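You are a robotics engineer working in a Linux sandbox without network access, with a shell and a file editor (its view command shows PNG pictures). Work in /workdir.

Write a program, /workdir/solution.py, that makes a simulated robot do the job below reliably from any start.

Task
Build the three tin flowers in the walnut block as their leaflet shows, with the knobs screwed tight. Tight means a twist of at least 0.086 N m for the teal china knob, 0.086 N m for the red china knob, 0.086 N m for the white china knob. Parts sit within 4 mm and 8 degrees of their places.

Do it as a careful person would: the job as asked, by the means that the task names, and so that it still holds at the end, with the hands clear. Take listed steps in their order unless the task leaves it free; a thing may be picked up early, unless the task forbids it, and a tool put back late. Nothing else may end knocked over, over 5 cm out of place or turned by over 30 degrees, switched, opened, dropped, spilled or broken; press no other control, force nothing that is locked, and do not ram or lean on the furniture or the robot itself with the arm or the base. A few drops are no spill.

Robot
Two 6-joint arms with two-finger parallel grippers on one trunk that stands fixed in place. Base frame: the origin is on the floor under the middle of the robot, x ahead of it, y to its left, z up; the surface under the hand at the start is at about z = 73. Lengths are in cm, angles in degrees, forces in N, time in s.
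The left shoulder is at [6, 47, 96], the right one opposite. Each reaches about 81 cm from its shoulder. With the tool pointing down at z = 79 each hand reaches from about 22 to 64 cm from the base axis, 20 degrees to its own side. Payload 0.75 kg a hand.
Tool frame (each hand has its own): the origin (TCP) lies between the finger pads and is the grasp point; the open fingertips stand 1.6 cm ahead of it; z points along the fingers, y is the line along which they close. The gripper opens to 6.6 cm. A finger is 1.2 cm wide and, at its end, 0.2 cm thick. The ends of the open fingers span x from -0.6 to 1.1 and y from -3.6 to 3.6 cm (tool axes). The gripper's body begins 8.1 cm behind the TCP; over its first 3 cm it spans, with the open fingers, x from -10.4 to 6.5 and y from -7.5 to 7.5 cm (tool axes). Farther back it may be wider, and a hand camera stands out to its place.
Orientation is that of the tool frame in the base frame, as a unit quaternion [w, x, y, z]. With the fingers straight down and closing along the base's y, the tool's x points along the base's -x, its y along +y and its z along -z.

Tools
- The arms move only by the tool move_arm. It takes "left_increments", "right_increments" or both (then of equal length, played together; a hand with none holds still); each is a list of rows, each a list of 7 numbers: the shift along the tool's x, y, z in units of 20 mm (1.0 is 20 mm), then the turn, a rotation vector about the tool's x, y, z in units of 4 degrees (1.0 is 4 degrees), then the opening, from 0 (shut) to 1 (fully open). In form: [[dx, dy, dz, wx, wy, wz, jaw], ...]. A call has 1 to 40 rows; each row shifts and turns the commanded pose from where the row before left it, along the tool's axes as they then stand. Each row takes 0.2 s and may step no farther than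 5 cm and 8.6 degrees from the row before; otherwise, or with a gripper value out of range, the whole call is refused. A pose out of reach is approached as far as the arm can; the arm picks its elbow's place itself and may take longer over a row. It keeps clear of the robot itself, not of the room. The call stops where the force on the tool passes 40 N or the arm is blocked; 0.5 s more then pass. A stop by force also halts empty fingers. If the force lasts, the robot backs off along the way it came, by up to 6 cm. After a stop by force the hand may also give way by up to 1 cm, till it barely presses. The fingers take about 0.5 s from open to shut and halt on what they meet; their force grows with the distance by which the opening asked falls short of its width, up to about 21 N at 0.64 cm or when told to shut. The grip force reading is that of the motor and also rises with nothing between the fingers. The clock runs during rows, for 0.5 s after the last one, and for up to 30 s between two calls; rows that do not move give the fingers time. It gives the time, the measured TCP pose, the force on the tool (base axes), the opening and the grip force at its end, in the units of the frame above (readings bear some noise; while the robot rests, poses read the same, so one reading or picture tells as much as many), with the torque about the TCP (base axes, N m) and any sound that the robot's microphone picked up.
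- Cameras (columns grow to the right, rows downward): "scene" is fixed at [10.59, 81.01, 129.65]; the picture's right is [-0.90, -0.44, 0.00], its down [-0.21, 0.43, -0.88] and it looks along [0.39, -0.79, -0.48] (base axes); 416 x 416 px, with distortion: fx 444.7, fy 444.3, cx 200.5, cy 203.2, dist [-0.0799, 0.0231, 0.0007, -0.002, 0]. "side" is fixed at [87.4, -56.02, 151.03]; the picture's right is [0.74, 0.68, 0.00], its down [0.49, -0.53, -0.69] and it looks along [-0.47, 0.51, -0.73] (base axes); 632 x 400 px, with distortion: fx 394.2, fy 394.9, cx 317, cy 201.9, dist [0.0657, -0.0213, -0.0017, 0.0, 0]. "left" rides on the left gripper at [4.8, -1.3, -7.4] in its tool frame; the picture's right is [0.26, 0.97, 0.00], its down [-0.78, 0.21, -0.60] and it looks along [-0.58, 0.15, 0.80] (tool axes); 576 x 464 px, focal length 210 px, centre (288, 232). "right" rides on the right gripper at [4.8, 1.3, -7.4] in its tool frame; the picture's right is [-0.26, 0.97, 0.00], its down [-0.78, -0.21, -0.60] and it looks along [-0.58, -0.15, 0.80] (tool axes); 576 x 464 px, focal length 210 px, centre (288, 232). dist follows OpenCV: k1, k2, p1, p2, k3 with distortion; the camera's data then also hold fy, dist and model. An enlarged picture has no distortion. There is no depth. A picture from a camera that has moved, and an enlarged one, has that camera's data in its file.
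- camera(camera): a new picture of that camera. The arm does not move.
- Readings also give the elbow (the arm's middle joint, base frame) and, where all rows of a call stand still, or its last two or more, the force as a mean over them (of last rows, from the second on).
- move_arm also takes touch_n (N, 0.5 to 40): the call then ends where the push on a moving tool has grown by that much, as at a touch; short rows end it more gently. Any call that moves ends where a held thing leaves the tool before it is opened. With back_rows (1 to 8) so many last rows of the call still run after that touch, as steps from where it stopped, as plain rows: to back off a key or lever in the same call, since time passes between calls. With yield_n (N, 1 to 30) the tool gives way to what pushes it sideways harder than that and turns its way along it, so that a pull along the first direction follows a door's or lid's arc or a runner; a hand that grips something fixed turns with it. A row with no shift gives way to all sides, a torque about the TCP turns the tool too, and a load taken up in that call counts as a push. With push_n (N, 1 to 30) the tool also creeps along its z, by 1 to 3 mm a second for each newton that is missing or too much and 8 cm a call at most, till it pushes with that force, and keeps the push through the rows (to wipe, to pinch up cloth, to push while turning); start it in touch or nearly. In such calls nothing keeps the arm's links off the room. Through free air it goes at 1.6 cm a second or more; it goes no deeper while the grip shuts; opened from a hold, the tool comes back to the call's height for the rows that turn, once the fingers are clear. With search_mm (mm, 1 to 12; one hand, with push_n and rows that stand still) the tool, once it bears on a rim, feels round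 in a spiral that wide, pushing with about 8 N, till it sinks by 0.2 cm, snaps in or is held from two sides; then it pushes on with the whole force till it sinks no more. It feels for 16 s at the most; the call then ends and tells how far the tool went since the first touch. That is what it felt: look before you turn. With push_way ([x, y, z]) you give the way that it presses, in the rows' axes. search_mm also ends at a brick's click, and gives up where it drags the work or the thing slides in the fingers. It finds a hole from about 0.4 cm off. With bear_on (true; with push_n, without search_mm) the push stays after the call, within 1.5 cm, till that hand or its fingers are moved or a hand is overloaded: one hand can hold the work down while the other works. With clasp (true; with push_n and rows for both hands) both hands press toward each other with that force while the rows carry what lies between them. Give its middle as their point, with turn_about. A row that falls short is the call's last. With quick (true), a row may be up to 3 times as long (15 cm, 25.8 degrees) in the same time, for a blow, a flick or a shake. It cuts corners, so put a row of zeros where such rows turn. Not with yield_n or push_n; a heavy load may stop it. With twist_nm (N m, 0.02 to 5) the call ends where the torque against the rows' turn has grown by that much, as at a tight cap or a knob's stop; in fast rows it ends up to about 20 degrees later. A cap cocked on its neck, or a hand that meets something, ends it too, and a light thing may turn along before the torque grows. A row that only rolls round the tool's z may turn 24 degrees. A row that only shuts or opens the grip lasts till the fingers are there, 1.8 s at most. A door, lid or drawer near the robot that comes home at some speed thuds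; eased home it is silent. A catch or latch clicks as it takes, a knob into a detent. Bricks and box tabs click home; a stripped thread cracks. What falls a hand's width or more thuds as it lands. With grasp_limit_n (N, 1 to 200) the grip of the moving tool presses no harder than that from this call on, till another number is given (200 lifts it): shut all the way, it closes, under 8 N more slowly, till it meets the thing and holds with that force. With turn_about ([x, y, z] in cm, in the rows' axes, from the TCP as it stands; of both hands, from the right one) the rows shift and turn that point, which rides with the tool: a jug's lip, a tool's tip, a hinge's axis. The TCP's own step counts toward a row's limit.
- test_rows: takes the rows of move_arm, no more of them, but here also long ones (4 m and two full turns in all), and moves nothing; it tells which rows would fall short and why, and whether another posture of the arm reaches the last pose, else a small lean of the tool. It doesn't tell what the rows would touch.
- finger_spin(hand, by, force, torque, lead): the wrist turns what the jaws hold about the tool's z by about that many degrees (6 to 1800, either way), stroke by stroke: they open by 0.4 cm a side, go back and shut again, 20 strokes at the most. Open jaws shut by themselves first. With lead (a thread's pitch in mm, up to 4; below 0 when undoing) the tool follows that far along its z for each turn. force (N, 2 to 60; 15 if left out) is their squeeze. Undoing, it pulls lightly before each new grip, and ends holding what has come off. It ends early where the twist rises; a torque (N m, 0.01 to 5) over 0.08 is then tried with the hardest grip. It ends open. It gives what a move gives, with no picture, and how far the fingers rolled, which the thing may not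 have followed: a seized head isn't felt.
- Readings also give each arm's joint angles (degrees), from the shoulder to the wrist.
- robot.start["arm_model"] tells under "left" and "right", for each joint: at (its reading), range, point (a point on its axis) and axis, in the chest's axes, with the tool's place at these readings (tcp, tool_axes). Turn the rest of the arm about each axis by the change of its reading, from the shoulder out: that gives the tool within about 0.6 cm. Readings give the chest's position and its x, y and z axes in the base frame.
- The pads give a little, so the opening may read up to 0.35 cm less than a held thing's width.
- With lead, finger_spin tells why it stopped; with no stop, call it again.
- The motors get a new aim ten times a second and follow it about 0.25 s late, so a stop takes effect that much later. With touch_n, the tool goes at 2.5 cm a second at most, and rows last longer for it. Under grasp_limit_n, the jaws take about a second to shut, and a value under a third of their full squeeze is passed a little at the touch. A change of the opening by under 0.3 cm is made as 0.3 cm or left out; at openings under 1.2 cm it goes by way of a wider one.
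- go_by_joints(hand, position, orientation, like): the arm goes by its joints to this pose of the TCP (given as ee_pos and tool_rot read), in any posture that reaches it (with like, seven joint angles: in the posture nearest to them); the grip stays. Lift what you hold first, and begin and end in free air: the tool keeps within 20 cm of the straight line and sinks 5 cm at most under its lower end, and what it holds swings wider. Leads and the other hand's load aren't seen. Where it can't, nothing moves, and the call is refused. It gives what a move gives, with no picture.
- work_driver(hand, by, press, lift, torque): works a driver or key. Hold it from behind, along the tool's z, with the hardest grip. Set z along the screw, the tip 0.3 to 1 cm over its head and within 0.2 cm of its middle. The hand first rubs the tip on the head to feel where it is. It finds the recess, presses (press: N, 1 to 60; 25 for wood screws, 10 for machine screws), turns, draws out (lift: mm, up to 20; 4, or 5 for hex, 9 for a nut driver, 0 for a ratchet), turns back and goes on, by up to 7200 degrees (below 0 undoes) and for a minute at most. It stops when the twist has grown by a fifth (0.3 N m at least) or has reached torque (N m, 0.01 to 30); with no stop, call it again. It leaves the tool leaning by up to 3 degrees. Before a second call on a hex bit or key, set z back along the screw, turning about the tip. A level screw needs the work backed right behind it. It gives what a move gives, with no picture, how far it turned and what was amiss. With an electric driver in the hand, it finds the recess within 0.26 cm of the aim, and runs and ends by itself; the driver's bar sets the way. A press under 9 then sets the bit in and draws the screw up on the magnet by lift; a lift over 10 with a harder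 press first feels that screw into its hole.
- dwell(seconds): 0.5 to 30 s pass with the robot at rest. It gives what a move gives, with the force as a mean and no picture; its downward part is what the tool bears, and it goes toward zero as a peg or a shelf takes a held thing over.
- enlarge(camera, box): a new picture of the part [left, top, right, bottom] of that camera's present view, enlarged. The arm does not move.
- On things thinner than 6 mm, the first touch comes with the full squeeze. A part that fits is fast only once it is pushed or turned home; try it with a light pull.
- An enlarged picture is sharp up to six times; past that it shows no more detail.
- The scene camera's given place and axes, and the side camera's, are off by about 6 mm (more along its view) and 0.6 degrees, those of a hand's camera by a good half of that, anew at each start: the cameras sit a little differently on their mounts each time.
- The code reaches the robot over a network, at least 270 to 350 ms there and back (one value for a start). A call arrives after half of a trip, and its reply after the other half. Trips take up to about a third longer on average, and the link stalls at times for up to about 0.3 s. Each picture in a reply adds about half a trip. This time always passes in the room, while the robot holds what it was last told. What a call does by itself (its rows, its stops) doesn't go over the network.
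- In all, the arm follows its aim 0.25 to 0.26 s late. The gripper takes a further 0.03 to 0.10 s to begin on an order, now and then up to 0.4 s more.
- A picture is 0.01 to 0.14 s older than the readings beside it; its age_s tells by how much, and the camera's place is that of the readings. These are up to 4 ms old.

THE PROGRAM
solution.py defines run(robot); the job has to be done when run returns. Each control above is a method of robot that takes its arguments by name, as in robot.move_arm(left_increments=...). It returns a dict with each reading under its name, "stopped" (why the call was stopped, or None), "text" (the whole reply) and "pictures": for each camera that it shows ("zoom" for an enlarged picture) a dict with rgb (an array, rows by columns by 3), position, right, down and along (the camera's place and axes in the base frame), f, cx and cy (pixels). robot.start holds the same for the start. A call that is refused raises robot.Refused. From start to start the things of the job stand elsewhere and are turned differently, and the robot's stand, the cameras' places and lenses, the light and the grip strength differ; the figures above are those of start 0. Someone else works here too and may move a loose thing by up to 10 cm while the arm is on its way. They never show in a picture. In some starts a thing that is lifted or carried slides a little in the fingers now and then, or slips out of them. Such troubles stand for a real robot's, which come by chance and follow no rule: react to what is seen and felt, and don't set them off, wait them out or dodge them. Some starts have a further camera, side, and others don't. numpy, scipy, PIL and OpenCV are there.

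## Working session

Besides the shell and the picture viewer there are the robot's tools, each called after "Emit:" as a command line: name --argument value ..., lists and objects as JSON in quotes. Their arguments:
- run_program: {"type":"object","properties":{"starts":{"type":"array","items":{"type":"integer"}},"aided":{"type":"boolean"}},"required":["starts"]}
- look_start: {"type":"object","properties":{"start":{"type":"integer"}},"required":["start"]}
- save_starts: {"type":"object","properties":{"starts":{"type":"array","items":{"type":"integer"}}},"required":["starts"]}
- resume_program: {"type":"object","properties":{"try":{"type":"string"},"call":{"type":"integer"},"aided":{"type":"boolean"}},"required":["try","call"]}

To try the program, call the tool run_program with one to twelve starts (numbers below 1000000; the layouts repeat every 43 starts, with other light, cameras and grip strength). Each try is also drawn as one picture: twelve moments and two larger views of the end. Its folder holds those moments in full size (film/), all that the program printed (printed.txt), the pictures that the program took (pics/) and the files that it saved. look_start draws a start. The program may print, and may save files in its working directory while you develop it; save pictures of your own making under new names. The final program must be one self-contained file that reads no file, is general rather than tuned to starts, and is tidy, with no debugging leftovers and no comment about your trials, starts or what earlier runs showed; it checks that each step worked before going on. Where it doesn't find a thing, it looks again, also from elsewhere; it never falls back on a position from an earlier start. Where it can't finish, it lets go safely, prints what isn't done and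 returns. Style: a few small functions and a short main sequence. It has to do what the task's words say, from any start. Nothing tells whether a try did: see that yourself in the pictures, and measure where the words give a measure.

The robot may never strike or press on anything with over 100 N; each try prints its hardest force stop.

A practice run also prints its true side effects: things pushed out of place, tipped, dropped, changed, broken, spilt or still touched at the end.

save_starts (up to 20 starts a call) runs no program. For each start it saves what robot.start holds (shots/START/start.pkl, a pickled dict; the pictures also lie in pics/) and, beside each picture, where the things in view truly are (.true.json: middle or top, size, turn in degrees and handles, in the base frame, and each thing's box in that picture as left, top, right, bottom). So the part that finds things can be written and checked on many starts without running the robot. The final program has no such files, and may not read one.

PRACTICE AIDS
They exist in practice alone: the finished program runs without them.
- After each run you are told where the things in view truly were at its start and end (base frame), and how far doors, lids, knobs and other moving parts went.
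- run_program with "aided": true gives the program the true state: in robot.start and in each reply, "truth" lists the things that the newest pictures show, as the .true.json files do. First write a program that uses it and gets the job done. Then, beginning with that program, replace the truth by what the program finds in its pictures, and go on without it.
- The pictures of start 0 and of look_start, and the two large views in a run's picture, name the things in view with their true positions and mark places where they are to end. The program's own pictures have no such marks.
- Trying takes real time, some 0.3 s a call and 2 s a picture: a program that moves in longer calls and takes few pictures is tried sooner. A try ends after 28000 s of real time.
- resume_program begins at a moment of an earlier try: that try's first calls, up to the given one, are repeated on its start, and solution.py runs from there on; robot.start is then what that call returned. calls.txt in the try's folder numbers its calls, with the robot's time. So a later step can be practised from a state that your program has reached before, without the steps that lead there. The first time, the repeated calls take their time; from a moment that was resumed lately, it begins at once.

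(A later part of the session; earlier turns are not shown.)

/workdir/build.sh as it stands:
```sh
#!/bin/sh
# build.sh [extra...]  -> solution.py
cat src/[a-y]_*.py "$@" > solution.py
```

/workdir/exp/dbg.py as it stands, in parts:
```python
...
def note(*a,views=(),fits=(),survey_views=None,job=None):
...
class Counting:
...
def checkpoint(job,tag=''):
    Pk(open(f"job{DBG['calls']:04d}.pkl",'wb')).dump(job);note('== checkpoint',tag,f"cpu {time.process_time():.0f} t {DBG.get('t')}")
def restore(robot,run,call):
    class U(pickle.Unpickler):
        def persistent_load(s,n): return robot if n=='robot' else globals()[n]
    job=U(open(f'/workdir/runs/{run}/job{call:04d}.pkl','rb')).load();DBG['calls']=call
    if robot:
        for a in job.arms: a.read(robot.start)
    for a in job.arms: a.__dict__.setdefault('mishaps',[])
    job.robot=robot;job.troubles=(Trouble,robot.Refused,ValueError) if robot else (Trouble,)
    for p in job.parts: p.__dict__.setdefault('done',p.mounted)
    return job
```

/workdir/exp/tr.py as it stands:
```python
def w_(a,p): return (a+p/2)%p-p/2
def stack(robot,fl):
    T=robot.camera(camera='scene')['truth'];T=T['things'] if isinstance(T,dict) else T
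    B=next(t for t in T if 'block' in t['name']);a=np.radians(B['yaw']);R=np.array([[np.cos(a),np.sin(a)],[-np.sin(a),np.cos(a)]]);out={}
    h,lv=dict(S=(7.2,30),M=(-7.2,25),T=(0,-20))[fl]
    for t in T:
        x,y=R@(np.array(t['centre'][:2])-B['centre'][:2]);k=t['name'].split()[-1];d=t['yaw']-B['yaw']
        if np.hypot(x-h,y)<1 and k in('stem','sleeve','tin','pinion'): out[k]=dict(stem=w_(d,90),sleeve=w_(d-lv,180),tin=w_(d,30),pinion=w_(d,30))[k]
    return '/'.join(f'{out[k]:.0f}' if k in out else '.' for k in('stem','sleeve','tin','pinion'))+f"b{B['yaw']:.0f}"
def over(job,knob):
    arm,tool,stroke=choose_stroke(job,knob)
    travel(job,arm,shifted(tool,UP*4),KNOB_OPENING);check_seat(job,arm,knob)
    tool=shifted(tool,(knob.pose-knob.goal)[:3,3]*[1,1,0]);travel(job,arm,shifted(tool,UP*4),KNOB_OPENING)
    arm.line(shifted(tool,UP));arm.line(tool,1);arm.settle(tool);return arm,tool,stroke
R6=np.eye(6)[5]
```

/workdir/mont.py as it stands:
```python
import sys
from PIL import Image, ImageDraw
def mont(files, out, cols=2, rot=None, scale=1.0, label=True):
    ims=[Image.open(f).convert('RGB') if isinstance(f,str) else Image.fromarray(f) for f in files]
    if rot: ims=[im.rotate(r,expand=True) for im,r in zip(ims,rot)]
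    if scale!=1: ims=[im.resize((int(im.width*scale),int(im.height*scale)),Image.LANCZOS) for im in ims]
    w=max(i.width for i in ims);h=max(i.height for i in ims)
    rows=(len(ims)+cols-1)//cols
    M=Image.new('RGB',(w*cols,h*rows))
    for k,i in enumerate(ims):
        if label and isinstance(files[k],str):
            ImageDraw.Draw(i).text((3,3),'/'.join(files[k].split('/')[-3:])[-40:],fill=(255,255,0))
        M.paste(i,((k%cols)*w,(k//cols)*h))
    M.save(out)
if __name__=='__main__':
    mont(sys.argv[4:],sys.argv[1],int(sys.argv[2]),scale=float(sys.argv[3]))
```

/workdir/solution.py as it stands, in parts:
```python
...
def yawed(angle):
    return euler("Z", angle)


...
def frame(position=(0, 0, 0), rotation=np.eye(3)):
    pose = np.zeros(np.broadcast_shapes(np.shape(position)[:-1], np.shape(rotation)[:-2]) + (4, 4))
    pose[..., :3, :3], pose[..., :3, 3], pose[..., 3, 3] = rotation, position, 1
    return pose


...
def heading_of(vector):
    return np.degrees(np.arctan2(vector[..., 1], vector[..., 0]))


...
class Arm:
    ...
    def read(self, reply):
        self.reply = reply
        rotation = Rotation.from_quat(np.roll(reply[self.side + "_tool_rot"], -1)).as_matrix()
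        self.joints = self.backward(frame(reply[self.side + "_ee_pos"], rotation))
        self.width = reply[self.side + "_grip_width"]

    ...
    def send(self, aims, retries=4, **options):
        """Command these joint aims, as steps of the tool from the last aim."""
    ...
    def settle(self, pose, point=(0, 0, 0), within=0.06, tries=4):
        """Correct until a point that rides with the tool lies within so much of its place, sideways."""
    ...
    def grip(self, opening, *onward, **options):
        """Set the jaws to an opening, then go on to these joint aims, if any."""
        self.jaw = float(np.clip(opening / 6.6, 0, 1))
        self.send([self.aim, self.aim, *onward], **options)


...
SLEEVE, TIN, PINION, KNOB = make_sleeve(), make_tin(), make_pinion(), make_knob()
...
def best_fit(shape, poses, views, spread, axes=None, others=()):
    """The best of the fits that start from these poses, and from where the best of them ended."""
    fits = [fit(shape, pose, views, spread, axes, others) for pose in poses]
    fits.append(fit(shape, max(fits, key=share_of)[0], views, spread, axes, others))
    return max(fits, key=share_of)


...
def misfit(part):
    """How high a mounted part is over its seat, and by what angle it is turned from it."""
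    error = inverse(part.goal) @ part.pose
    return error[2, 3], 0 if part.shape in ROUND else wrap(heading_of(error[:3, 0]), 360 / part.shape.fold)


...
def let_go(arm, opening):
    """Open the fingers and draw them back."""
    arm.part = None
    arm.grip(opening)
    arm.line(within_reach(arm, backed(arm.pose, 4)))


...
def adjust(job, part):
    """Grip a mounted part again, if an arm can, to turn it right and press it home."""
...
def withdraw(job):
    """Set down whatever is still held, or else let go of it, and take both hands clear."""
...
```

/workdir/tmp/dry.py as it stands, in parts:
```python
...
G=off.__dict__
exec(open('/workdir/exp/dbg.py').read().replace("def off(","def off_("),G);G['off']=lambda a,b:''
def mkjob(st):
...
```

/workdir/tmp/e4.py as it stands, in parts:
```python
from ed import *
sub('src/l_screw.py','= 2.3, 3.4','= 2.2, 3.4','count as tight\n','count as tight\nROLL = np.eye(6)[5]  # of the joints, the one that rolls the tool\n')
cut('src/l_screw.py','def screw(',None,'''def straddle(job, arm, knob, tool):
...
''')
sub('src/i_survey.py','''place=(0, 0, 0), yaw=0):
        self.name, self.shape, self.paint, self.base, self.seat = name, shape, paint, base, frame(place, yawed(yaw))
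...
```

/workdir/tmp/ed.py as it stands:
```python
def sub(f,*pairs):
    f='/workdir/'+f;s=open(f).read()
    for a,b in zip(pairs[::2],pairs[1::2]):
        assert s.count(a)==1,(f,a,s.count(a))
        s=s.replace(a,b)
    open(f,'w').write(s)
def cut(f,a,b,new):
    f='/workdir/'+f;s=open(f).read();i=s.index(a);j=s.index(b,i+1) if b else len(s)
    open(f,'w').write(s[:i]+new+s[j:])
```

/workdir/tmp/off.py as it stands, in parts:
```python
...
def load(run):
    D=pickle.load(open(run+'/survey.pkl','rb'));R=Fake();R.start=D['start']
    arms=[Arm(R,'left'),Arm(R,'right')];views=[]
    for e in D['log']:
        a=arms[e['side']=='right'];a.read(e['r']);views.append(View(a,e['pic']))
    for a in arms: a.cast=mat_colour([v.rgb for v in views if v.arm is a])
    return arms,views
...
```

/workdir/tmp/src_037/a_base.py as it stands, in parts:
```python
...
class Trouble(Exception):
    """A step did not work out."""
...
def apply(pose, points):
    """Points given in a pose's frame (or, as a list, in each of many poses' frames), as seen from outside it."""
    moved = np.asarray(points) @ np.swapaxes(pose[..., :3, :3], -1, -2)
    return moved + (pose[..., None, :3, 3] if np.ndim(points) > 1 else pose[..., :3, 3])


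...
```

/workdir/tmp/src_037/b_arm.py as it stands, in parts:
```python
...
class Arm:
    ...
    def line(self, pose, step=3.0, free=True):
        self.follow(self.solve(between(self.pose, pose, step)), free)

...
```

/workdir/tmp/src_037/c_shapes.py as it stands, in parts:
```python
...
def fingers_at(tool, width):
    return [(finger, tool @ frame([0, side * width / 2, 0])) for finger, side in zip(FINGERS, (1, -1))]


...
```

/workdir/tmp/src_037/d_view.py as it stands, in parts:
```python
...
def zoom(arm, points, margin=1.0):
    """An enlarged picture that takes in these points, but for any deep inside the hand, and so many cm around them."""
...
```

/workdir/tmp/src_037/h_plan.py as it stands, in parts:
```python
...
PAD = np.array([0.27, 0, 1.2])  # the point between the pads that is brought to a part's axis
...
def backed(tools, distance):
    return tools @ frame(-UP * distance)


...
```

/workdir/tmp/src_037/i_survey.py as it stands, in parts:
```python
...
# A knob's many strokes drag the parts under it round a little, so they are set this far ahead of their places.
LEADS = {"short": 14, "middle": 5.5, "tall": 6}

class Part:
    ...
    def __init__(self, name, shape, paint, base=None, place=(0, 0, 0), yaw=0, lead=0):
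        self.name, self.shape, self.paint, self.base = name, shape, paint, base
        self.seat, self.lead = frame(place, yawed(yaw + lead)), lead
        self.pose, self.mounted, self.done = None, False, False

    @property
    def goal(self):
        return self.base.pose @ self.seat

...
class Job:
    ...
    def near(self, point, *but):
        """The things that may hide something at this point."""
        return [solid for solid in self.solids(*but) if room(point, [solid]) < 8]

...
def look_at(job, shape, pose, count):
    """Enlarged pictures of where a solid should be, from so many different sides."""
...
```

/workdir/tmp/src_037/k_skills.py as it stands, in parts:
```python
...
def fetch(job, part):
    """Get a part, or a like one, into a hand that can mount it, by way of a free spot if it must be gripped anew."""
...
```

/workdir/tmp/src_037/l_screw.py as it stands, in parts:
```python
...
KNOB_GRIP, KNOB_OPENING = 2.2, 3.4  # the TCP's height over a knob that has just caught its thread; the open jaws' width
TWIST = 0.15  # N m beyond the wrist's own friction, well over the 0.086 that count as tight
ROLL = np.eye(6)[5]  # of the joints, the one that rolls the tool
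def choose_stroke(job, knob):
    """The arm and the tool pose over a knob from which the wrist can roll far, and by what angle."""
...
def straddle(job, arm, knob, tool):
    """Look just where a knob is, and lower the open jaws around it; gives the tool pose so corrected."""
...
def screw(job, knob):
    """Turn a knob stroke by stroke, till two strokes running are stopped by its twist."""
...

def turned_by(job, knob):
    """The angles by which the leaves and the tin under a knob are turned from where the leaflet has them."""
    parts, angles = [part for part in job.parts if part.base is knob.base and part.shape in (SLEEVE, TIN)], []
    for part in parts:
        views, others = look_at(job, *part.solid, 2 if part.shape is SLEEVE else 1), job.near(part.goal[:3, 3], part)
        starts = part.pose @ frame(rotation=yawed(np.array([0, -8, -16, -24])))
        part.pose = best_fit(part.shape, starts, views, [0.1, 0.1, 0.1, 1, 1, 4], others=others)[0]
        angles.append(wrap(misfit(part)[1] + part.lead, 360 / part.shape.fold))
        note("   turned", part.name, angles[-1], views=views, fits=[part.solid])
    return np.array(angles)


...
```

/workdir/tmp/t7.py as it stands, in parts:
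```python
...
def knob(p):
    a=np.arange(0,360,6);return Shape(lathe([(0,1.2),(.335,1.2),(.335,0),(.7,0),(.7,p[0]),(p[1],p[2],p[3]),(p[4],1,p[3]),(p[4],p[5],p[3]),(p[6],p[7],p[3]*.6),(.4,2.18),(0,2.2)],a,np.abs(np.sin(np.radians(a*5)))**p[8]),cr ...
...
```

```bash
cd /workdir; cp -r src tmp/src_037b; cat > tmp/e1.py <<'EOF'
from ed import *
sub('src/i_survey.py','''        self.seat, self.lead = frame(place, yawed(yaw + lead)), lead
        self.pose, self.mounted, self.done = None, False, False

''','''        self.place, self.yaw, self.lead = place, yaw, lead
        self.pose, self.mounted, self.done = None, False, False

    @property
    def seat(self):
        return frame(self.place, yawed(self.yaw + self.lead))

''')
cut('src/l_screw.py','def turned_by',None,'''def ease(job, knob):
    """Undo a knob by a third of a turn or so, which frees the parts under it."""
    arm, tool, stroke = choose_stroke(job, knob)
    tool = straddle(job, arm, knob, tool @ frame(rotation=yawed(stroke)))
    for _ in range(int(100 / stroke) + 1):
        start = arm.aim.copy()
        arm.grip(0, start - ROLL * min(stroke, 100))
        arm.grip(KNOB_OPENING, start)
        arm.settle(tool, within=0.13)
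    let_go(arm, KNOB_OPENING)


def turned_by(job, parts):
    """The angles by which these leaves and tins are turned from where the leaflet has them."""
    for part in parts:
        views, others = look_at(job, *part.solid, 2 if part.shape is SLEEVE else 1), job.near(part.goal[:3, 3], part)
        starts = part.pose @ frame(rotation=yawed(np.array([8, 0, -8, -16, -24])))
        part.pose = best_fit(part.shape, starts, views, [0.1, 0.1, 0.1, 1, 1, 4], others=others)[0]
        note("   turned", part.name, misfit(part)[1], views=views, fits=[part.solid])
    return np.array([misfit(part)[1] for part in parts])


def nudge(job, knob, angle):
    """Turn a tight flower back by its knob, within the play of its stem."""
    arm, tool, stroke = choose_stroke(job, knob)
    straddle(job, arm, knob, tool @ frame(rotation=yawed(stroke / 2)))
    arm.grip(0)
    arm.send(arm.aim + np.linspace(0, ROLL * np.clip(1.2 * angle, -9, 9), 10), twist_nm=TWIST / 2)
    note("   squared", angle, arm.reply["stopped"])
    let_go(arm, KNOB_OPENING)


def square_up(job, knob):
    """See to it that the parts under a tight knob stand as they should."""
    parts = [part for part in job.parts if part.base is knob.base and part.shape in (SLEEVE, TIN)]
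    for part in parts:
        part.lead = 0
    angles = turned_by(job, parts)
    for limit in (4, 5.5, 6, 6.5, 7):
        if np.abs(angles).max() <= limit:
            return
        middle = (angles.min() + angles.max()) / 2
        if np.abs(angles - np.clip(middle, -4, 4)).max() < 4:
            nudge(job, knob, middle)
        else:
            ease(job, knob)
            for part in parts[::-1]:
                if abs(turned_by(job, [part])[0]) > 3:
                    adjust(job, part)
            screw(job, knob)
        angles = turned_by(job, parts)
    if np.abs(angles).max() > 8:
        print(f"Not done: the parts under the {knob.name} are turned too far")
''')
sub('exp/dbg.py',"    for p in job.parts: p.__dict__.setdefault('done',p.mounted)\n","""    for p in job.parts:
        p.__dict__.setdefault('done',p.mounted)
        if 'seat' in p.__dict__: s=p.__dict__.pop('seat');p.place=s[:3,3];p.yaw=heading_of(s[:3,0])-p.lead
""")
EOF
cd tmp; python3 e1.py; cd ..; cat > exp/q1.py <<'EOF'
def tstack(robot,arm,fl):
    T=robot.camera(camera=arm.side)['truth'];T=T['things'] if isinstance(T,dict) else T
    return T
def run(robot):
    robot=Counting(robot);job=restore(robot,RUN,CALL);knob=job.parts[KN]
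    square_up(job,knob);checkpoint(job,'squared')
    withdraw(job)
EOF
echo "RUN,CALL,KN='037_start235',703,-3" > exp/a.py; ./build.sh exp/dbg.py exp/q1.py exp/a.py; python3 -c "import ast;ast.parse(open('solution.py').read())"; ls runs/037_start235/*.pkl | grep job | tail -5;  ls runs/037_start216/*.pkl | grep job | tail -3
```

```text
runs/037_start235/job0517.pkl
runs/037_start235/job0538.pkl
runs/037_start235/job0703.pkl
runs/037_start235/job0794.pkl
runs/037_start235/job0879.pkl
runs/037_start216/job0790.pkl
runs/037_start216/job0855.pkl
runs/037_start216/job0962.pkl
```

Emit:
resume_program --try "037_start235" --call 703 --aided true

```text
start 235: the program ran to its end; ended at 2034 s after 211 calls; force stops 0; side effects: none; picture: runs/038_start235/film.png
truly, at the start (base frame, cm): walnut block middle [48.9, -9.4, 76.1], turned 159.0 degrees; middle stem middle [56.0, 26.0, 79.7], turned -90.0 degrees; leaf sleeve middle [37.9, 33.5, 74.2], turned 78.0 degrees; short green spindle middle [31.2, 2.0, 75.8], turned -4.0 degrees; copper tart tin middle [34.8, -22.2, 74.8], turned 19.0 degrees; dark pinion middle [50.8, -30.9, 74.8], turned 133.0 degrees; tall stem middle [56.0, 19.5, 81.3], turned -90.0 degrees; leaf sleeve middle [43.1, 15.7, 75.3], turned 87.0 degrees; long green spindle middle [60.4, 19.9, 77.4], turned -14.0 degrees; silver tart tin middle [49.3, -47.3, 73.6], turned 34.0 degrees; dark pinion middle [41.5, -42.7, 74.4], turned 57.0 degrees; short stem middle [56.0, 13.0, 78.1], turned -90.0 degrees; leaf sleeve middle [39.4, 7.4, 75.3], turned 178.0 degrees; brass tart tin middle [60.5, -46.3, 73.6], turned -88.0 degrees; dark pinion middle [57.0, -32.5, 74.8], turned 22.0 degrees; teal china knob middle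 [43.0, -27.8, 75.3], turned -55.0 degrees
truly, at the end (base frame, cm): walnut block middle [34.5, -3.1, 76.1], turned 93.0 degrees; middle stem middle [34.9, -10.3, 81.3], turned -88.0 degrees; leaf sleeve middle [34.9, -10.3, 80.1], turned -57.0 degrees; short green spindle middle [34.9, -10.3, 82.8], turned -103.0 degrees; copper tart tin middle [34.9, -10.3, 85.0], turned 69.0 degrees; dark pinion middle [34.1, 4.0, 82.0], turned 151.0 degrees; tall stem middle [34.5, -3.1, 82.9], turned -87.0 degrees; leaf sleeve middle [34.1, 4.1, 80.1], turned -51.0 degrees; long green spindle middle [34.5, -3.1, 84.4], turned -50.0 degrees; silver tart tin middle [34.5, -3.1, 88.2], turned 103.0 degrees; dark pinion middle [34.5, -3.2, 88.4], turned 159.0 degrees; short stem middle [34.1, 4.1, 79.7], turned -91.0 degrees; leaf sleeve middle [34.4, -3.1, 80.1], turned -101.0 degrees; brass tart tin middle [34.1, 4.0, 81.8], turned -92.0 degrees; dark pinion middle [34.9, -10.3, 85.2], turned 9.0 degrees; teal china knob middle [43.0, -27.8, 75.3], turned -55.0 degrees
```

```bash
cd /workdir; grep -v " turn [0-9]* 0 " runs/038_start235/log.txt | cut -c1-170; cat runs/038_start235/printed.txt; cd tmp; python3 tr.py S 038_start235
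```

```text
[707]    turned short flower's leaf sleeve 9.73  #1 #2
[709]    turned brass tin 11.65  #3
[709] stroke white knob left 300 [52.5] (2.87 inf) 
[711]    sits white knob 0.92 (-0.58 0)  #4
[726]    turned brass tin 14.34  #5
[726] adjust brass tin (0.00 0.37) 
[728]    sits brass tin 0.85 (0.04 14.29)  #6
[734]    at [ 0.06 -0.09 -0.08] 
[736]    width 5.49 
[737]    home [0.07 0.   0.15] (-1.80 3.00 -0.20) 5.49 [-56.67  38.57  75.19  -4.11  63.2   58.44] 
[740]    sits brass tin 0.87 (0.02 0.09)  #7
[744]    turned short flower's leaf sleeve 10.05  #8 #9
[744] adjust short flower's leaf sleeve (inf inf) 
[744] stroke white knob left 300 [52.5] (2.87 inf) 
[746]    sits white knob 0.91 (-0.51 0)  #10
[758]    turn 2 1 15.90 -0.02 2.44 [ 0.07 -0.08  0.13] 
[762]    turn 3 2 5.55 -0.05 2.49 [ 0.03  0.06 -0.17] 
[765]    sits white knob 0.91 (-0.54 0)  #11
[769]    turned short flower's leaf sleeve 11.16  #12 #13
[771]    turned brass tin 0.95  #14
[771] stroke white knob left 300 [52.5] (2.87 inf) 
[773]    sits white knob 0.91 (-0.56 0)  #15
[784]    turned brass tin 3.32  #16
[784] adjust brass tin (0.00 0.06) 
[786]    sits brass tin 0.87 (0.04 3.38)  #17
[789]    at [ 0.03 -0.01  0.05] 
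[791]    width 5.49 
[792]    home [ 0.11 -0.17  0.12] (0.80 -1.90 2.90) 5.49 [-56.58  38.72  74.68  -4.02  63.2   28.31] 
[795]    sits brass tin 0.86 (0.05 0.01)  #18
[799]    turned short flower's leaf sleeve 9.89  #19 #20
[799] adjust short flower's leaf sleeve (inf inf) 
[799] stroke white knob left 300 [52.5] (2.87 inf) 
[801]    sits white knob 0.90 (-0.52 0)  #21
[813]    turn 2 1 14.90 -0.09 2.44 [ 0.06 -0.12  0.14] 
[815]    turn 3 2 5.56 -0.06 2.44 [ 0.03 -0.01  0.13] 
[818]    sits white knob 0.91 (-0.53 0)  #22
[822]    turned short flower's leaf sleeve 9.88  #23 #24
[824]    turned brass tin 0.15  #25
[824] stroke white knob left 300 [52.5] (2.87 inf) 
[826]    sits white knob 0.90 (-0.53 0)  #26
[837]    turned brass tin 2.93  #27
[841]    turned short flower's leaf sleeve 12.49  #28 #29
[841] adjust short flower's leaf sleeve (inf inf) 
[841] stroke white knob left 300 [52.5] (2.87 inf) 
[843]    sits white knob 0.91 (-0.51 0)  #30
[851]    turn 2 1 15.22 -0.03 2.44 [ 0.06 -0.07  0.14] 
[853]    turn 3 2 5.71 -0.07 2.44 [0.05 0.02 0.13] 
[856]    sits white knob 0.91 (-0.52 0)  #31
[860]    turned short flower's leaf sleeve 8.71  #32 #33
[862]    turned brass tin -1.14  #34
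[862] stroke white knob left 300 [52.5] (2.87 inf) 
[864]    sits white knob 0.90 (-0.55 0)  #35
[876]    turned brass tin 3.21  #36
[876] adjust brass tin (0.00 0.06) 
[878]    sits brass tin 0.86 (0.03 3.11)  #37
[880]    at [-0.    0.02 -0.01] 
[882]    width 5.49 
[883]    home [ 0.04 -0.03  0.12] (-1.00 2.50 0.50) 5.49 [-56.59  38.54  75.16  -3.95  63.15  28.2 ] 
[886]    sits brass tin 0.86 (0.03 0.28)  #38
[890]    turned short flower's leaf sleeve 11.25  #39 #40
[890] adjust short flower's leaf sleeve (inf inf) 
[890] stroke white knob left 300 [52.5] (2.87 inf) 
[892]    sits white knob 0.88 (-0.49 0)  #41
[902]    turn 2 1 7.18 -0.06 2.49 [0.   0.06 0.01] 
[904]    turn 3 2 20.15 -0.11 2.49 [0.01 0.06 0.01] 
[907]    sits white knob 0.91 (-0.55 0)  #42
[911]    turned short flower's leaf sleeve 5.98  #43 #44
[913]    turned brass tin -5.14  #45
[913] == checkpoint squared cpu 28 t 2028.8 
038_start235
[705]   0   9  12 -15 |[726]   2  12  14 -12 |[740]   0  10   0   3 |[765]   1  11   1   4 |[784]   4  13   3   7 |[795]   0   9   0   3 |[818]   0  10   0   3 |[837]   3  12   3   6 |[856]  -1   8  -1   2 |[876]   3  13   3   7 |[886]   2  11   0   4 |[907]  -4   6  -5  -2 |
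```

```bash
cd /workdir/tmp; cat > e2.py <<'EOF'
from ed import *
cut('src/l_screw.py','def ease',None,'''def turned_by(job, parts):
    """The greatest angle by which one of these mounted parts is seen to be turned from its seat."""
    for part in parts:
        views, others = look_at(job, *part.solid, 2 if part.shape is SLEEVE else 1), job.near(part.goal[:3, 3], part)
        starts = part.pose @ frame(rotation=yawed(np.array([8, 0, -8, -16, -24])))
        part.pose = best_fit(part.shape, starts, views, [0.1, 0.1, 0.1, 1, 1, 4], others=others)[0]
        note("   turned", part.name, misfit(part)[1], views=views, fits=[part.solid])
    return max(abs(misfit(part)[1]) for part in parts)


def nudge(job, knob, parts):
    """Turn a tight flower by its knob, within the play of its stem, so that these parts come nearer their seats."""
    arm, tool, stroke = choose_stroke(job, knob)
    roll = np.clip(0.6 * sum(misfit(part)[1] for part in parts), -9, 9)
    straddle(job, arm, knob, tool @ frame(rotation=yawed(stroke / 2)))
    arm.grip(0)
    arm.send(arm.aim + np.linspace(0, ROLL * roll, 10), twist_nm=TWIST / 2)
    note("   squared", roll, arm.reply["stopped"])
    let_go(arm, KNOB_OPENING)


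def reset(job, knob, parts):
    """Ease a knob off, turn these parts under it right, and screw it tight again."""
    arm, tool, stroke = choose_stroke(job, knob)
    tool = straddle(job, arm, knob, tool @ frame(rotation=yawed(stroke)))
    for _ in range(int(100 / stroke) + 1):
        start = arm.aim.copy()
        arm.grip(0, start - ROLL * min(stroke, 100))
        arm.grip(KNOB_OPENING, start)
        arm.settle(tool, within=0.13)
    let_go(arm, KNOB_OPENING)
    for part in parts:
        if turned_by(job, [part]) > 4:
            adjust(job, part)
    screw(job, knob)


def square_up(job, knob):
    """See to it that the leaves and the tin under a tight knob are turned as the leaflet has them."""
    parts = [part for part in job.parts if part.base is knob.base and part.shape in (SLEEVE, TIN)]
    for part in parts:
        part.lead = 0
    angle = turned_by(job, parts)
    for remedy, limit in (nudge, 4), (reset, 6.5), (nudge, 5.5), (nudge, 7), (reset, 7), (nudge, 7), (nudge, 7):
        if angle > limit:
            remedy(job, knob, parts)
            angle = turned_by(job, parts)
    if angle > 8:
        print(f"Not done: the parts under the {knob.name} are turned too far")
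''')
sub('src/i_survey.py','"short": 14, "middle": 5.5, "tall": 6','"short": 12, "middle": 5.5, "tall": 6')
EOF
python3 e2.py; cat > mv.py <<'EOF'
from tr import *
import glob,json,os
# moves by someone else: a loose thing jumps between consecutive truths, while staying low
for f in sorted(glob.glob('/workdir/runs/03*/log.txt'))+sorted(glob.glob('/workdir/runs/02*/log.txt')):
    L=open(f).read().split('\n')
    for i,l in enumerate(L):
        if 'TROUBLE' in l and ('is not where it was (' in l):
            a=next((x for x in L[i::-1] if '] pick' in x),'');b=next((x for x in L[i:] if '] pick' in x),'')
            print(f.split('/')[-2],a.split('] pick')[-1].split('lean')[0],'->',b.split('] pick')[-1].split('lean')[0])
EOF
python3 mv.py; cat > far.py <<'EOF'
import glob,json,pickle,numpy as np
for s in range(28):
    st=pickle.load(open(f'/workdir/shots/{s}/start.pkl','rb'));sh=[np.array(st['arm_model'][k]['point'][1])+st['chest position'] for k in('left','right')]
    T={}
    for f in glob.glob(f'/workdir/shots/{s}/**/*.true.json',recursive=True):
        J=json.load(open(f));J=J['things'] if isinstance(J,dict) else J
        for t in J: T[t['name'],tuple(t['centre'])]=min(np.hypot(*(np.array(t['centre'][:2])-p[:2])) for p in sh)
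    print(s,np.round(sh,1).tolist(),[(k[0].split()[-1],round(float(v),1)) for k,v in sorted(T.items(),key=lambda x:-x[1])[:5]])
EOF
python3 far.py
```

```text
030_start48  tall flower's pinion right [-12.47 -10.51   0.02] tilt 0.02  ->  middle flower's pinion right [ -5.98 -12.26   0.04] tilt 0.06 
030_start53  middle flower's leaf sleeve left [-2.65 17.38  0.01] tilt 0.05  ->  middle flower's leaf sleeve left [ 2.16 14.2  -0.01] tilt 0.06 
030_start65  silver tin right [-11.49 -26.04   0.04] tilt 0.14  ->  silver tin right [ -7.6  -22.1    0.04] tilt 0.20 
030_start66  silver tin right [ -7.37 -15.4    0.  ] tilt 0.01  ->  silver tin right [ -7.59 -22.56  -0.01] tilt 0.06 
034_start109  tall flower's leaf sleeve left [-6.18  6.92 -0.  ] tilt 0.01  ->  silver tin right [ -7.38 -15.41  -0.02] tilt 0.09 
034_start89  teal knob right [-15.08 -10.93  -0.03] tilt 0.03  ->  teal knob right [-11.51 -14.56  -0.03] tilt 0.06 
035_start104  silver tin right [-12.9  -21.83   0.02] tilt 0.11  ->  red knob left [-11.7   -4.27  -0.04] tilt 0.01 
035_start110  short flower's pinion right [-12.91   0.79  -0.05] tilt 0.01  ->  middle flower's pinion right [-13.79  -9.22  -0.02] tilt 0.04 
035_start155  white knob right [ -5.1 -44.5  -1.2] tilt 0.00  ->  white knob right [ -5.11 -44.49  -1.19] tilt 0.05 
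035_start155  white knob right [ -2.99 -43.93  -1.2 ] tilt 0.05  ->  white knob right [ -3.03 -43.92  -1.21] tilt 0.01 
035_start95  brass tin right [ -2.97 -21.56   0.  ] tilt 0.00  ->  brass tin right [  7.33 -21.55   0.  ] tilt 0.19 
037_start216  middle flower's leaf sleeve left [-5.78 25.69  0.02] tilt 0.07  ->  middle flower's leaf sleeve left [-12.19  21.32  -0.  ] tilt 0.11 
037_start230  tall flower's leaf sleeve left [18.49 23.73 -1.1 ] tilt 3.85  -> 
037_start232  white knob right [  5.62 -25.14   0.02] tilt 0.01  ->  white knob right [  1.56 -32.58  -0.01] tilt 0.02 
037_start238  middle flower's spindle left [ 7.6  34.84  0.07] tilt 0.14  ->  middle flower's spindle left [ 5.02 33.28  0.08] tilt 0.04 
027_start2  short flower's leaf sleeve left [-10.41   2.08  -0.03] tilt 0.12  ->  short flower's leaf sleeve right [-5.03  0.47 -0.03] tilt 0.13 
027_start6  white knob right [ 13.1  -10.72  -0.01] tilt 0.01  ->  white knob right [ 4.07 -7.52 -0.03] tilt 0.04 
027_start8  white knob right [-10.27 -35.64  -0.03] tilt 0.03  ->  white knob right [ -4.8  -30.97  -0.01] tilt 0.03 
0 [[6.0, 47.0, 96.0], [6.0, -47.0, 96.0]] [('pinion', 63.5), ('block', 62.7), ('spindle', 60.6), ('tin', 58.7), ('stem', 57.8)]
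1 [[6.0, 47.0, 96.0], [6.0, -47.0, 96.0]] [('spindle', 62.6), ('block', 58.9), ('stem', 57.8), ('knob', 57.8), ('tin', 57.7)]
2 [[6.0, 47.0, 96.0], [6.0, -47.0, 96.0]] [('spindle', 59.5), ('pinion', 58.2), ('stem', 56.0), ('block', 55.7), ('stem', 52.4)]
3 [[6.0, 47.0, 96.0], [6.0, -47.0, 96.0]] [('pinion', 64.4), ('block', 62.7), ('stem', 57.8), ('tin', 57.7), ('stem', 54.8)]
4 [[6.0, 47.0, 96.0], [6.0, -47.0, 96.0]] [('pinion', 64.7), ('block', 59.5), ('tin', 58.0), ('spindle', 56.9), ('spindle', 54.2)]
5 [[6.0, 47.0, 96.0], [6.0, -47.0, 96.0]] [('sleeve', 60.0), ('pinion', 59.6), ('block', 59.5), ('spindle', 56.7), ('stem', 53.5)]
6 [[6.0, 47.0, 96.0], [6.0, -47.0, 96.0]] [('spindle', 62.9), ('block', 59.5), ('pinion', 55.5), ('stem', 53.5), ('stem', 50.3)]
7 [[6.0, 47.0, 96.0], [6.0, -47.0, 96.0]] [('stem', 63.4), ('stem', 59.6), ('spindle', 56.6), ('stem', 56.3), ('tin', 52.4)]
8 [[6.0, 47.0, 96.0], [6.0, -47.0, 96.0]] [('sleeve', 69.3), ('stem', 67.2), ('stem', 63.7), ('tin', 61.9), ('stem', 60.6)]
9 [[6.0, 47.0, 96.0], [6.0, -47.0, 96.0]] [('knob', 65.7), ('spindle', 64.7), ('spindle', 64.3), ('block', 62.7), ('pinion', 59.6)]
10 [[6.0, 47.0, 96.0], [6.0, -47.0, 96.0]] [('spindle', 63.2), ('stem', 62.2), ('block', 61.7), ('pinion', 61.2), ('stem', 59.4)]
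11 [[6.0, 47.0, 96.0], [6.0, -47.0, 96.0]] [('sleeve', 67.3), ('stem', 63.4), ('spindle', 61.2), ('stem', 59.6), ('stem', 56.4)]
12 [[6.0, 47.0, 96.0], [6.0, -47.0, 96.0]] [('spindle', 61.9), ('stem', 56.4), ('block', 55.7), ('stem', 52.7), ('spindle', 49.8)]
13 [[6.0, 47.0, 96.0], [6.0, -47.0, 96.0]] [('block', 62.7), ('pinion', 58.5), ('stem', 57.8), ('stem', 54.8), ('pinion', 54.7)]
14 [[6.0, 47.0, 96.0], [6.0, -47.0, 96.0]] [('block', 62.7), ('knob', 58.0), ('stem', 57.8), ('tin', 55.5), ('stem', 54.8)]
15 [[6.0, 47.0, 96.0], [6.0, -47.0, 96.0]] [('sleeve', 67.8), ('pinion', 65.2), ('stem', 64.7), ('block', 62.7), ('stem', 61.5)]
16 [[6.0, 47.0, 96.0], [6.0, -47.0, 96.0]] [('block', 62.7), ('stem', 57.8), ('stem', 54.8), ('pinion', 54.0), ('knob', 53.1)]
17 [[6.0, 47.0, 96.0], [6.0, -47.0, 96.0]] [('pinion', 66.3), ('block', 62.7), ('spindle', 61.0), ('stem', 57.8), ('pinion', 56.4)]
18 [[6.0, 47.0, 96.0], [6.0, -47.0, 96.0]] [('spindle', 60.1), ('tin', 59.5), ('block', 59.0), ('spindle', 58.4), ('knob', 57.4)]
19 [[6.0, 47.0, 96.0], [6.0, -47.0, 96.0]] [('block', 65.0), ('pinion', 58.5), ('stem', 57.8), ('stem', 54.8), ('sleeve', 53.6)]
20 [[6.0, 47.0, 96.0], [6.0, -47.0, 96.0]] [('spindle', 60.8), ('stem', 60.5), ('stem', 57.1), ('block', 57.0), ('tin', 54.6)]
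21 [[6.0, 47.0, 96.0], [6.0, -47.0, 96.0]] [('spindle', 69.1), ('spindle', 64.7), ('block', 62.7), ('stem', 57.8), ('stem', 54.8)]
22 [[6.0, 47.0, 96.0], [6.0, -47.0, 96.0]] [('spindle', 70.1), ('pinion', 63.6), ('block', 62.7), ('tin', 60.3), ('stem', 60.0)]
23 [[6.0, 47.0, 96.0], [6.0, -47.0, 96.0]] [('pinion', 70.0), ('pinion', 62.9), ('block', 59.2), ('sleeve', 58.5), ('tin', 56.1)]
24 [[6.0, 47.0, 96.0], [6.0, -47.0, 96.0]] [('sleeve', 63.9), ('block', 61.6), ('stem', 57.0), ('spindle', 56.9), ('pinion', 55.1)]
25 [[6.0, 47.0, 96.0], [6.0, -47.0, 96.0]] [('spindle', 65.4), ('tin', 63.3), ('block', 62.7), ('stem', 57.8), ('stem', 54.8)]
26 [[6.0, 47.0, 96.0], [6.0, -47.0, 96.0]] [('spindle', 65.6), ('stem', 63.4), ('stem', 59.6), ('sleeve', 59.1), ('stem', 56.3)]
27 [[6.0, 47.0, 96.0], [6.0, -47.0, 96.0]] [('tin', 67.3), ('stem', 64.7), ('block', 62.7), ('stem', 61.5), ('spindle', 60.1)]
```

```bash
cd /workdir; cat > exp/q2.py <<'EOF'
def tr(robot,arm,name):
    T=robot.camera(camera=arm.side)['truth'];T=T['things'] if isinstance(T,dict) else T
    return [(t['centre'],t.get('tilt')) for t in T if name in t['name'] and t['centre'][0]>52]
def close_on(arm, tool, thickness):
    arm.line(backed(tool, 1.5))
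    arm.line(tool, 1)
    arm.settle(tool, PAD)
    pts=apply(PART.pose,PART.shape.corners)
    for w in (None,2.0,1.6,1.2,0,0):
        if w is not None: arm.grip(w)
        note("   at",w,arm.width, apply(arm.pose, PAD) - apply(tool, PAD),tr(arm.robot,arm,'pinion'),views=[zoom(arm,pts,1.5)],fits=[PART.solid,*fingers_at(arm.pose,arm.width)])
    raise Trouble('end')
def run(robot):
    global PART
    robot=Counting(robot);job=restore(robot,'037_start238',705);PART=job.parts[-4]
    try: fetch(job,PART)
    except Trouble as t: print(t)
EOF
./build.sh exp/dbg.py exp/q2.py
```

```text
(no output)
```

Emit:
resume_program --try "037_start238" --call 705 --aided true

```text
start 238: the program crashed; ended at 1424 s after 8 calls; force stops 0; side effects: none; picture: runs/039_start238/film.png
truly, at the start (base frame, cm): walnut block middle [43.3, -1.1, 76.1], turned -180.0 degrees; middle stem middle [56.0, 36.0, 79.7], turned -90.0 degrees; leaf sleeve middle [32.4, 7.9, 75.3], turned 3.0 degrees; short green spindle middle [51.6, 39.8, 75.8], turned 20.0 degrees; copper tart tin middle [59.4, -29.8, 74.8], turned 55.0 degrees; dark pinion middle [58.4, -0.6, 74.8], turned 148.0 degrees; tall stem middle [56.0, 29.5, 81.3], turned -90.0 degrees; leaf sleeve middle [56.6, 17.7, 75.3], turned 113.0 degrees; long green spindle middle [44.4, 21.8, 77.4], turned -68.0 degrees; silver tart tin middle [36.6, -10.4, 74.8], turned 102.0 degrees; dark pinion middle [29.5, -19.0, 74.8], turned 32.0 degrees; short stem middle [56.0, 23.0, 78.1], turned -90.0 degrees; leaf sleeve middle [37.8, 11.9, 75.3], turned -16.0 degrees; brass tart tin middle [41.4, -32.7, 74.5], turned -29.0 degrees; dark pinion middle [58.4, -12.3, 74.8], turned -3.0 degrees; teal china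 knob middle [47.9, -9.9, 75.3], turned -90.0 degrees
truly, at the end (base frame, cm): walnut block middle [34.2, -2.7, 76.1], turned -92.0 degrees; middle stem middle [34.5, 4.5, 81.3], turned 178.0 degrees; leaf sleeve middle [34.0, -9.9, 80.1], turned 132.0 degrees; short green spindle middle [34.5, 4.4, 82.8], turned -26.0 degrees; copper tart tin middle [34.5, 4.5, 85.0], turned 93.0 degrees; dark pinion middle [58.4, -0.6, 74.8], turned 148.0 degrees; tall stem middle [34.2, -2.7, 82.9], turned -92.0 degrees; leaf sleeve middle [34.2, -2.7, 80.1], turned 74.0 degrees; long green spindle middle [34.2, -2.7, 84.4], turned -100.0 degrees; silver tart tin middle [34.2, -2.7, 88.2], turned 64.0 degrees; dark pinion middle [33.9, -10.0, 82.0], turned 12.0 degrees; short stem middle [33.9, -9.9, 79.7], turned 178.0 degrees; leaf sleeve middle [34.6, 4.5, 80.1], turned -61.0 degrees; brass tart tin middle [34.0, -9.9, 81.8], turned 102.0 degrees; dark pinion middle [34.6, 4.5, 85.2], turned 33.0 degrees; teal china knob middle [47.9, -9.9, 75.3], turned -90.0 degrees
Traceback (most recent call last):
  File "solution.py", line 1968, in run
    try: fetch(job,PART)
         ~~~~~^^^^^^^^^^
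  File "solution.py", line 1585, in fetch
    pick(job, arm, part, index)
    ~~~~^^^^^^^^^^^^^^^^^^^^^^^
  File "solution.py", line 1396, in pick
    close_on(arm, tool, HOLDS[part.shape][index[0]][1])
    ~~~~~~~~^^^^^^^^^^^^^^^^^^^^^^^^^^^^^^^^^^^^^^^^^^^
  File "solution.py", line 1963, in close_on
    note("   at",w,arm.width, apply(arm.pose, PAD) - apply(tool, PAD),tr(arm.robot,arm,'pinion'),views=[zoom(arm,pts,1.5)],fits=[PART.solid,*fingers_at(arm.pose,arm.width)])
    ~~~~^^^^^^^^^^^^^^^^^^^^^^^^^^^^^^^^^^^^^^^^^^^^^^^^^^^^^^^^^^^^^^^^^^^^^^^^^^^^^^^^^^^^^^^^^^^^^^^^^^^^^^^^^^^^^^^^^^^^^^^^^^^^^^^^^^^^^^^^^^^^^^^^^^^^^^^^^^^^^^^^^^^^^
  File "solution.py", line 1912, in note
    pickle.dump(dict(v=dumpv(v),fits=[(NAMES[s],p) for s,p in fits],pose=v.pose,tool=v.tool),open(f"v{DBG['n']:03d}.pkl",'wb'))
                                       ~~~~~^^^
KeyError: <<run_path>.Shape object at 0x7fa976164f50>
```

```bash
cd /workdir; sed -i 's/fits=\[(NAMES\[s\],p) for s,p in fits\]/fits=[(NAMES[s],p) for s,p in fits if s in NAMES]/' exp/dbg.py; ./build.sh exp/dbg.py exp/q2.py
```

```text
(no output)
```

Emit:
resume_program --try "037_start238" --call 705 --aided true

```text
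start 238: the program ran to its end; ended at 1439 s after 25 calls; force stops 0; side effects: flowers pinion0 is still touched; picture: runs/040_start238/film.png
truly, at the start (base frame, cm): walnut block middle [43.3, -1.1, 76.1], turned -180.0 degrees; middle stem middle [56.0, 36.0, 79.7], turned -90.0 degrees; leaf sleeve middle [32.4, 7.9, 75.3], turned 3.0 degrees; short green spindle middle [51.6, 39.8, 75.8], turned 20.0 degrees; copper tart tin middle [59.4, -29.8, 74.8], turned 55.0 degrees; dark pinion middle [58.4, -0.6, 74.8], turned 148.0 degrees; tall stem middle [56.0, 29.5, 81.3], turned -90.0 degrees; leaf sleeve middle [56.6, 17.7, 75.3], turned 113.0 degrees; long green spindle middle [44.4, 21.8, 77.4], turned -68.0 degrees; silver tart tin middle [36.6, -10.4, 74.8], turned 102.0 degrees; dark pinion middle [29.5, -19.0, 74.8], turned 32.0 degrees; short stem middle [56.0, 23.0, 78.1], turned -90.0 degrees; leaf sleeve middle [37.8, 11.9, 75.3], turned -16.0 degrees; brass tart tin middle [41.4, -32.7, 74.5], turned -29.0 degrees; dark pinion middle [58.4, -12.3, 74.8], turned -3.0 degrees; teal china knob middle [47.9, -9.9, 75.3], turned -90.0 degrees
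truly, at the end (base frame, cm): walnut block middle [34.2, -2.7, 76.1], turned -92.0 degrees; middle stem middle [34.5, 4.5, 81.3], turned 178.0 degrees; leaf sleeve middle [34.0, -9.9, 80.1], turned 132.0 degrees; short green spindle middle [34.5, 4.4, 82.8], turned -26.0 degrees; copper tart tin middle [34.5, 4.5, 85.0], turned 93.0 degrees; dark pinion middle [58.5, -0.7, 75.0], turned 151.0 degrees; tall stem middle [34.2, -2.7, 82.9], turned -92.0 degrees; leaf sleeve middle [34.2, -2.7, 80.1], turned 74.0 degrees; long green spindle middle [34.2, -2.7, 84.4], turned -100.0 degrees; silver tart tin middle [34.2, -2.7, 88.2], turned 64.0 degrees; dark pinion middle [33.9, -10.0, 82.0], turned 12.0 degrees; short stem middle [33.9, -9.9, 79.7], turned 178.0 degrees; leaf sleeve middle [34.6, 4.5, 80.1], turned -61.0 degrees; brass tart tin middle [34.0, -9.9, 81.8], turned 102.0 degrees; dark pinion middle [34.6, 4.5, 85.2], turned 33.0 degrees; teal china knob middle [47.9, -9.9, 75.3], turned -90.0 degrees
end
```

```bash
cd /workdir; d=$(ls -d runs/*_start238 | tail -1); cat $d/log.txt | cut -c1-200; python3 mont.py tmp/a.png 3 0.9 $d/v00[2-7].jpg
```

```text
[705] fetch tall flower's pinion ((left True 22.27) (right True 9.73) (left False 24.09) (left False 27.59) (right False 17.07) (right False 11.65)) (1.82 1.55) 
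[705] pick tall flower's pinion right [14.44 -5.61 -0.03] tilt 0.01 lean 37.50 az 285 
[707]    seen 0.82 d[-0.03  0.03  0.01] r[-0.   0.   0.2]  #1
[715]    at None 2.76 [-0.03 -0.03 -0.12] (((58.40 -0.60 74.80) 0))  #2
[718]    at 2.00 2.52 [-0.04 -0.08 -0.12] (((58.40 -0.70 74.80) 0))  #3
[721]    at 1.60 2.52 [-0.01 -0.07 -0.09] (((58.40 -0.70 74.90) 0))  #4
[724]    at 1.20 2.52 [ 0.01 -0.06 -0.05] (((58.50 -0.70 74.90) 0))  #5
[727]    at 0 2.52 [ 0.01 -0.07 -0.03] (((58.50 -0.70 74.90) 0))  #6
[730]    at 0 2.52 [ 0.03 -0.05  0.01] (((58.50 -0.70 75.00) 0))  #7
```

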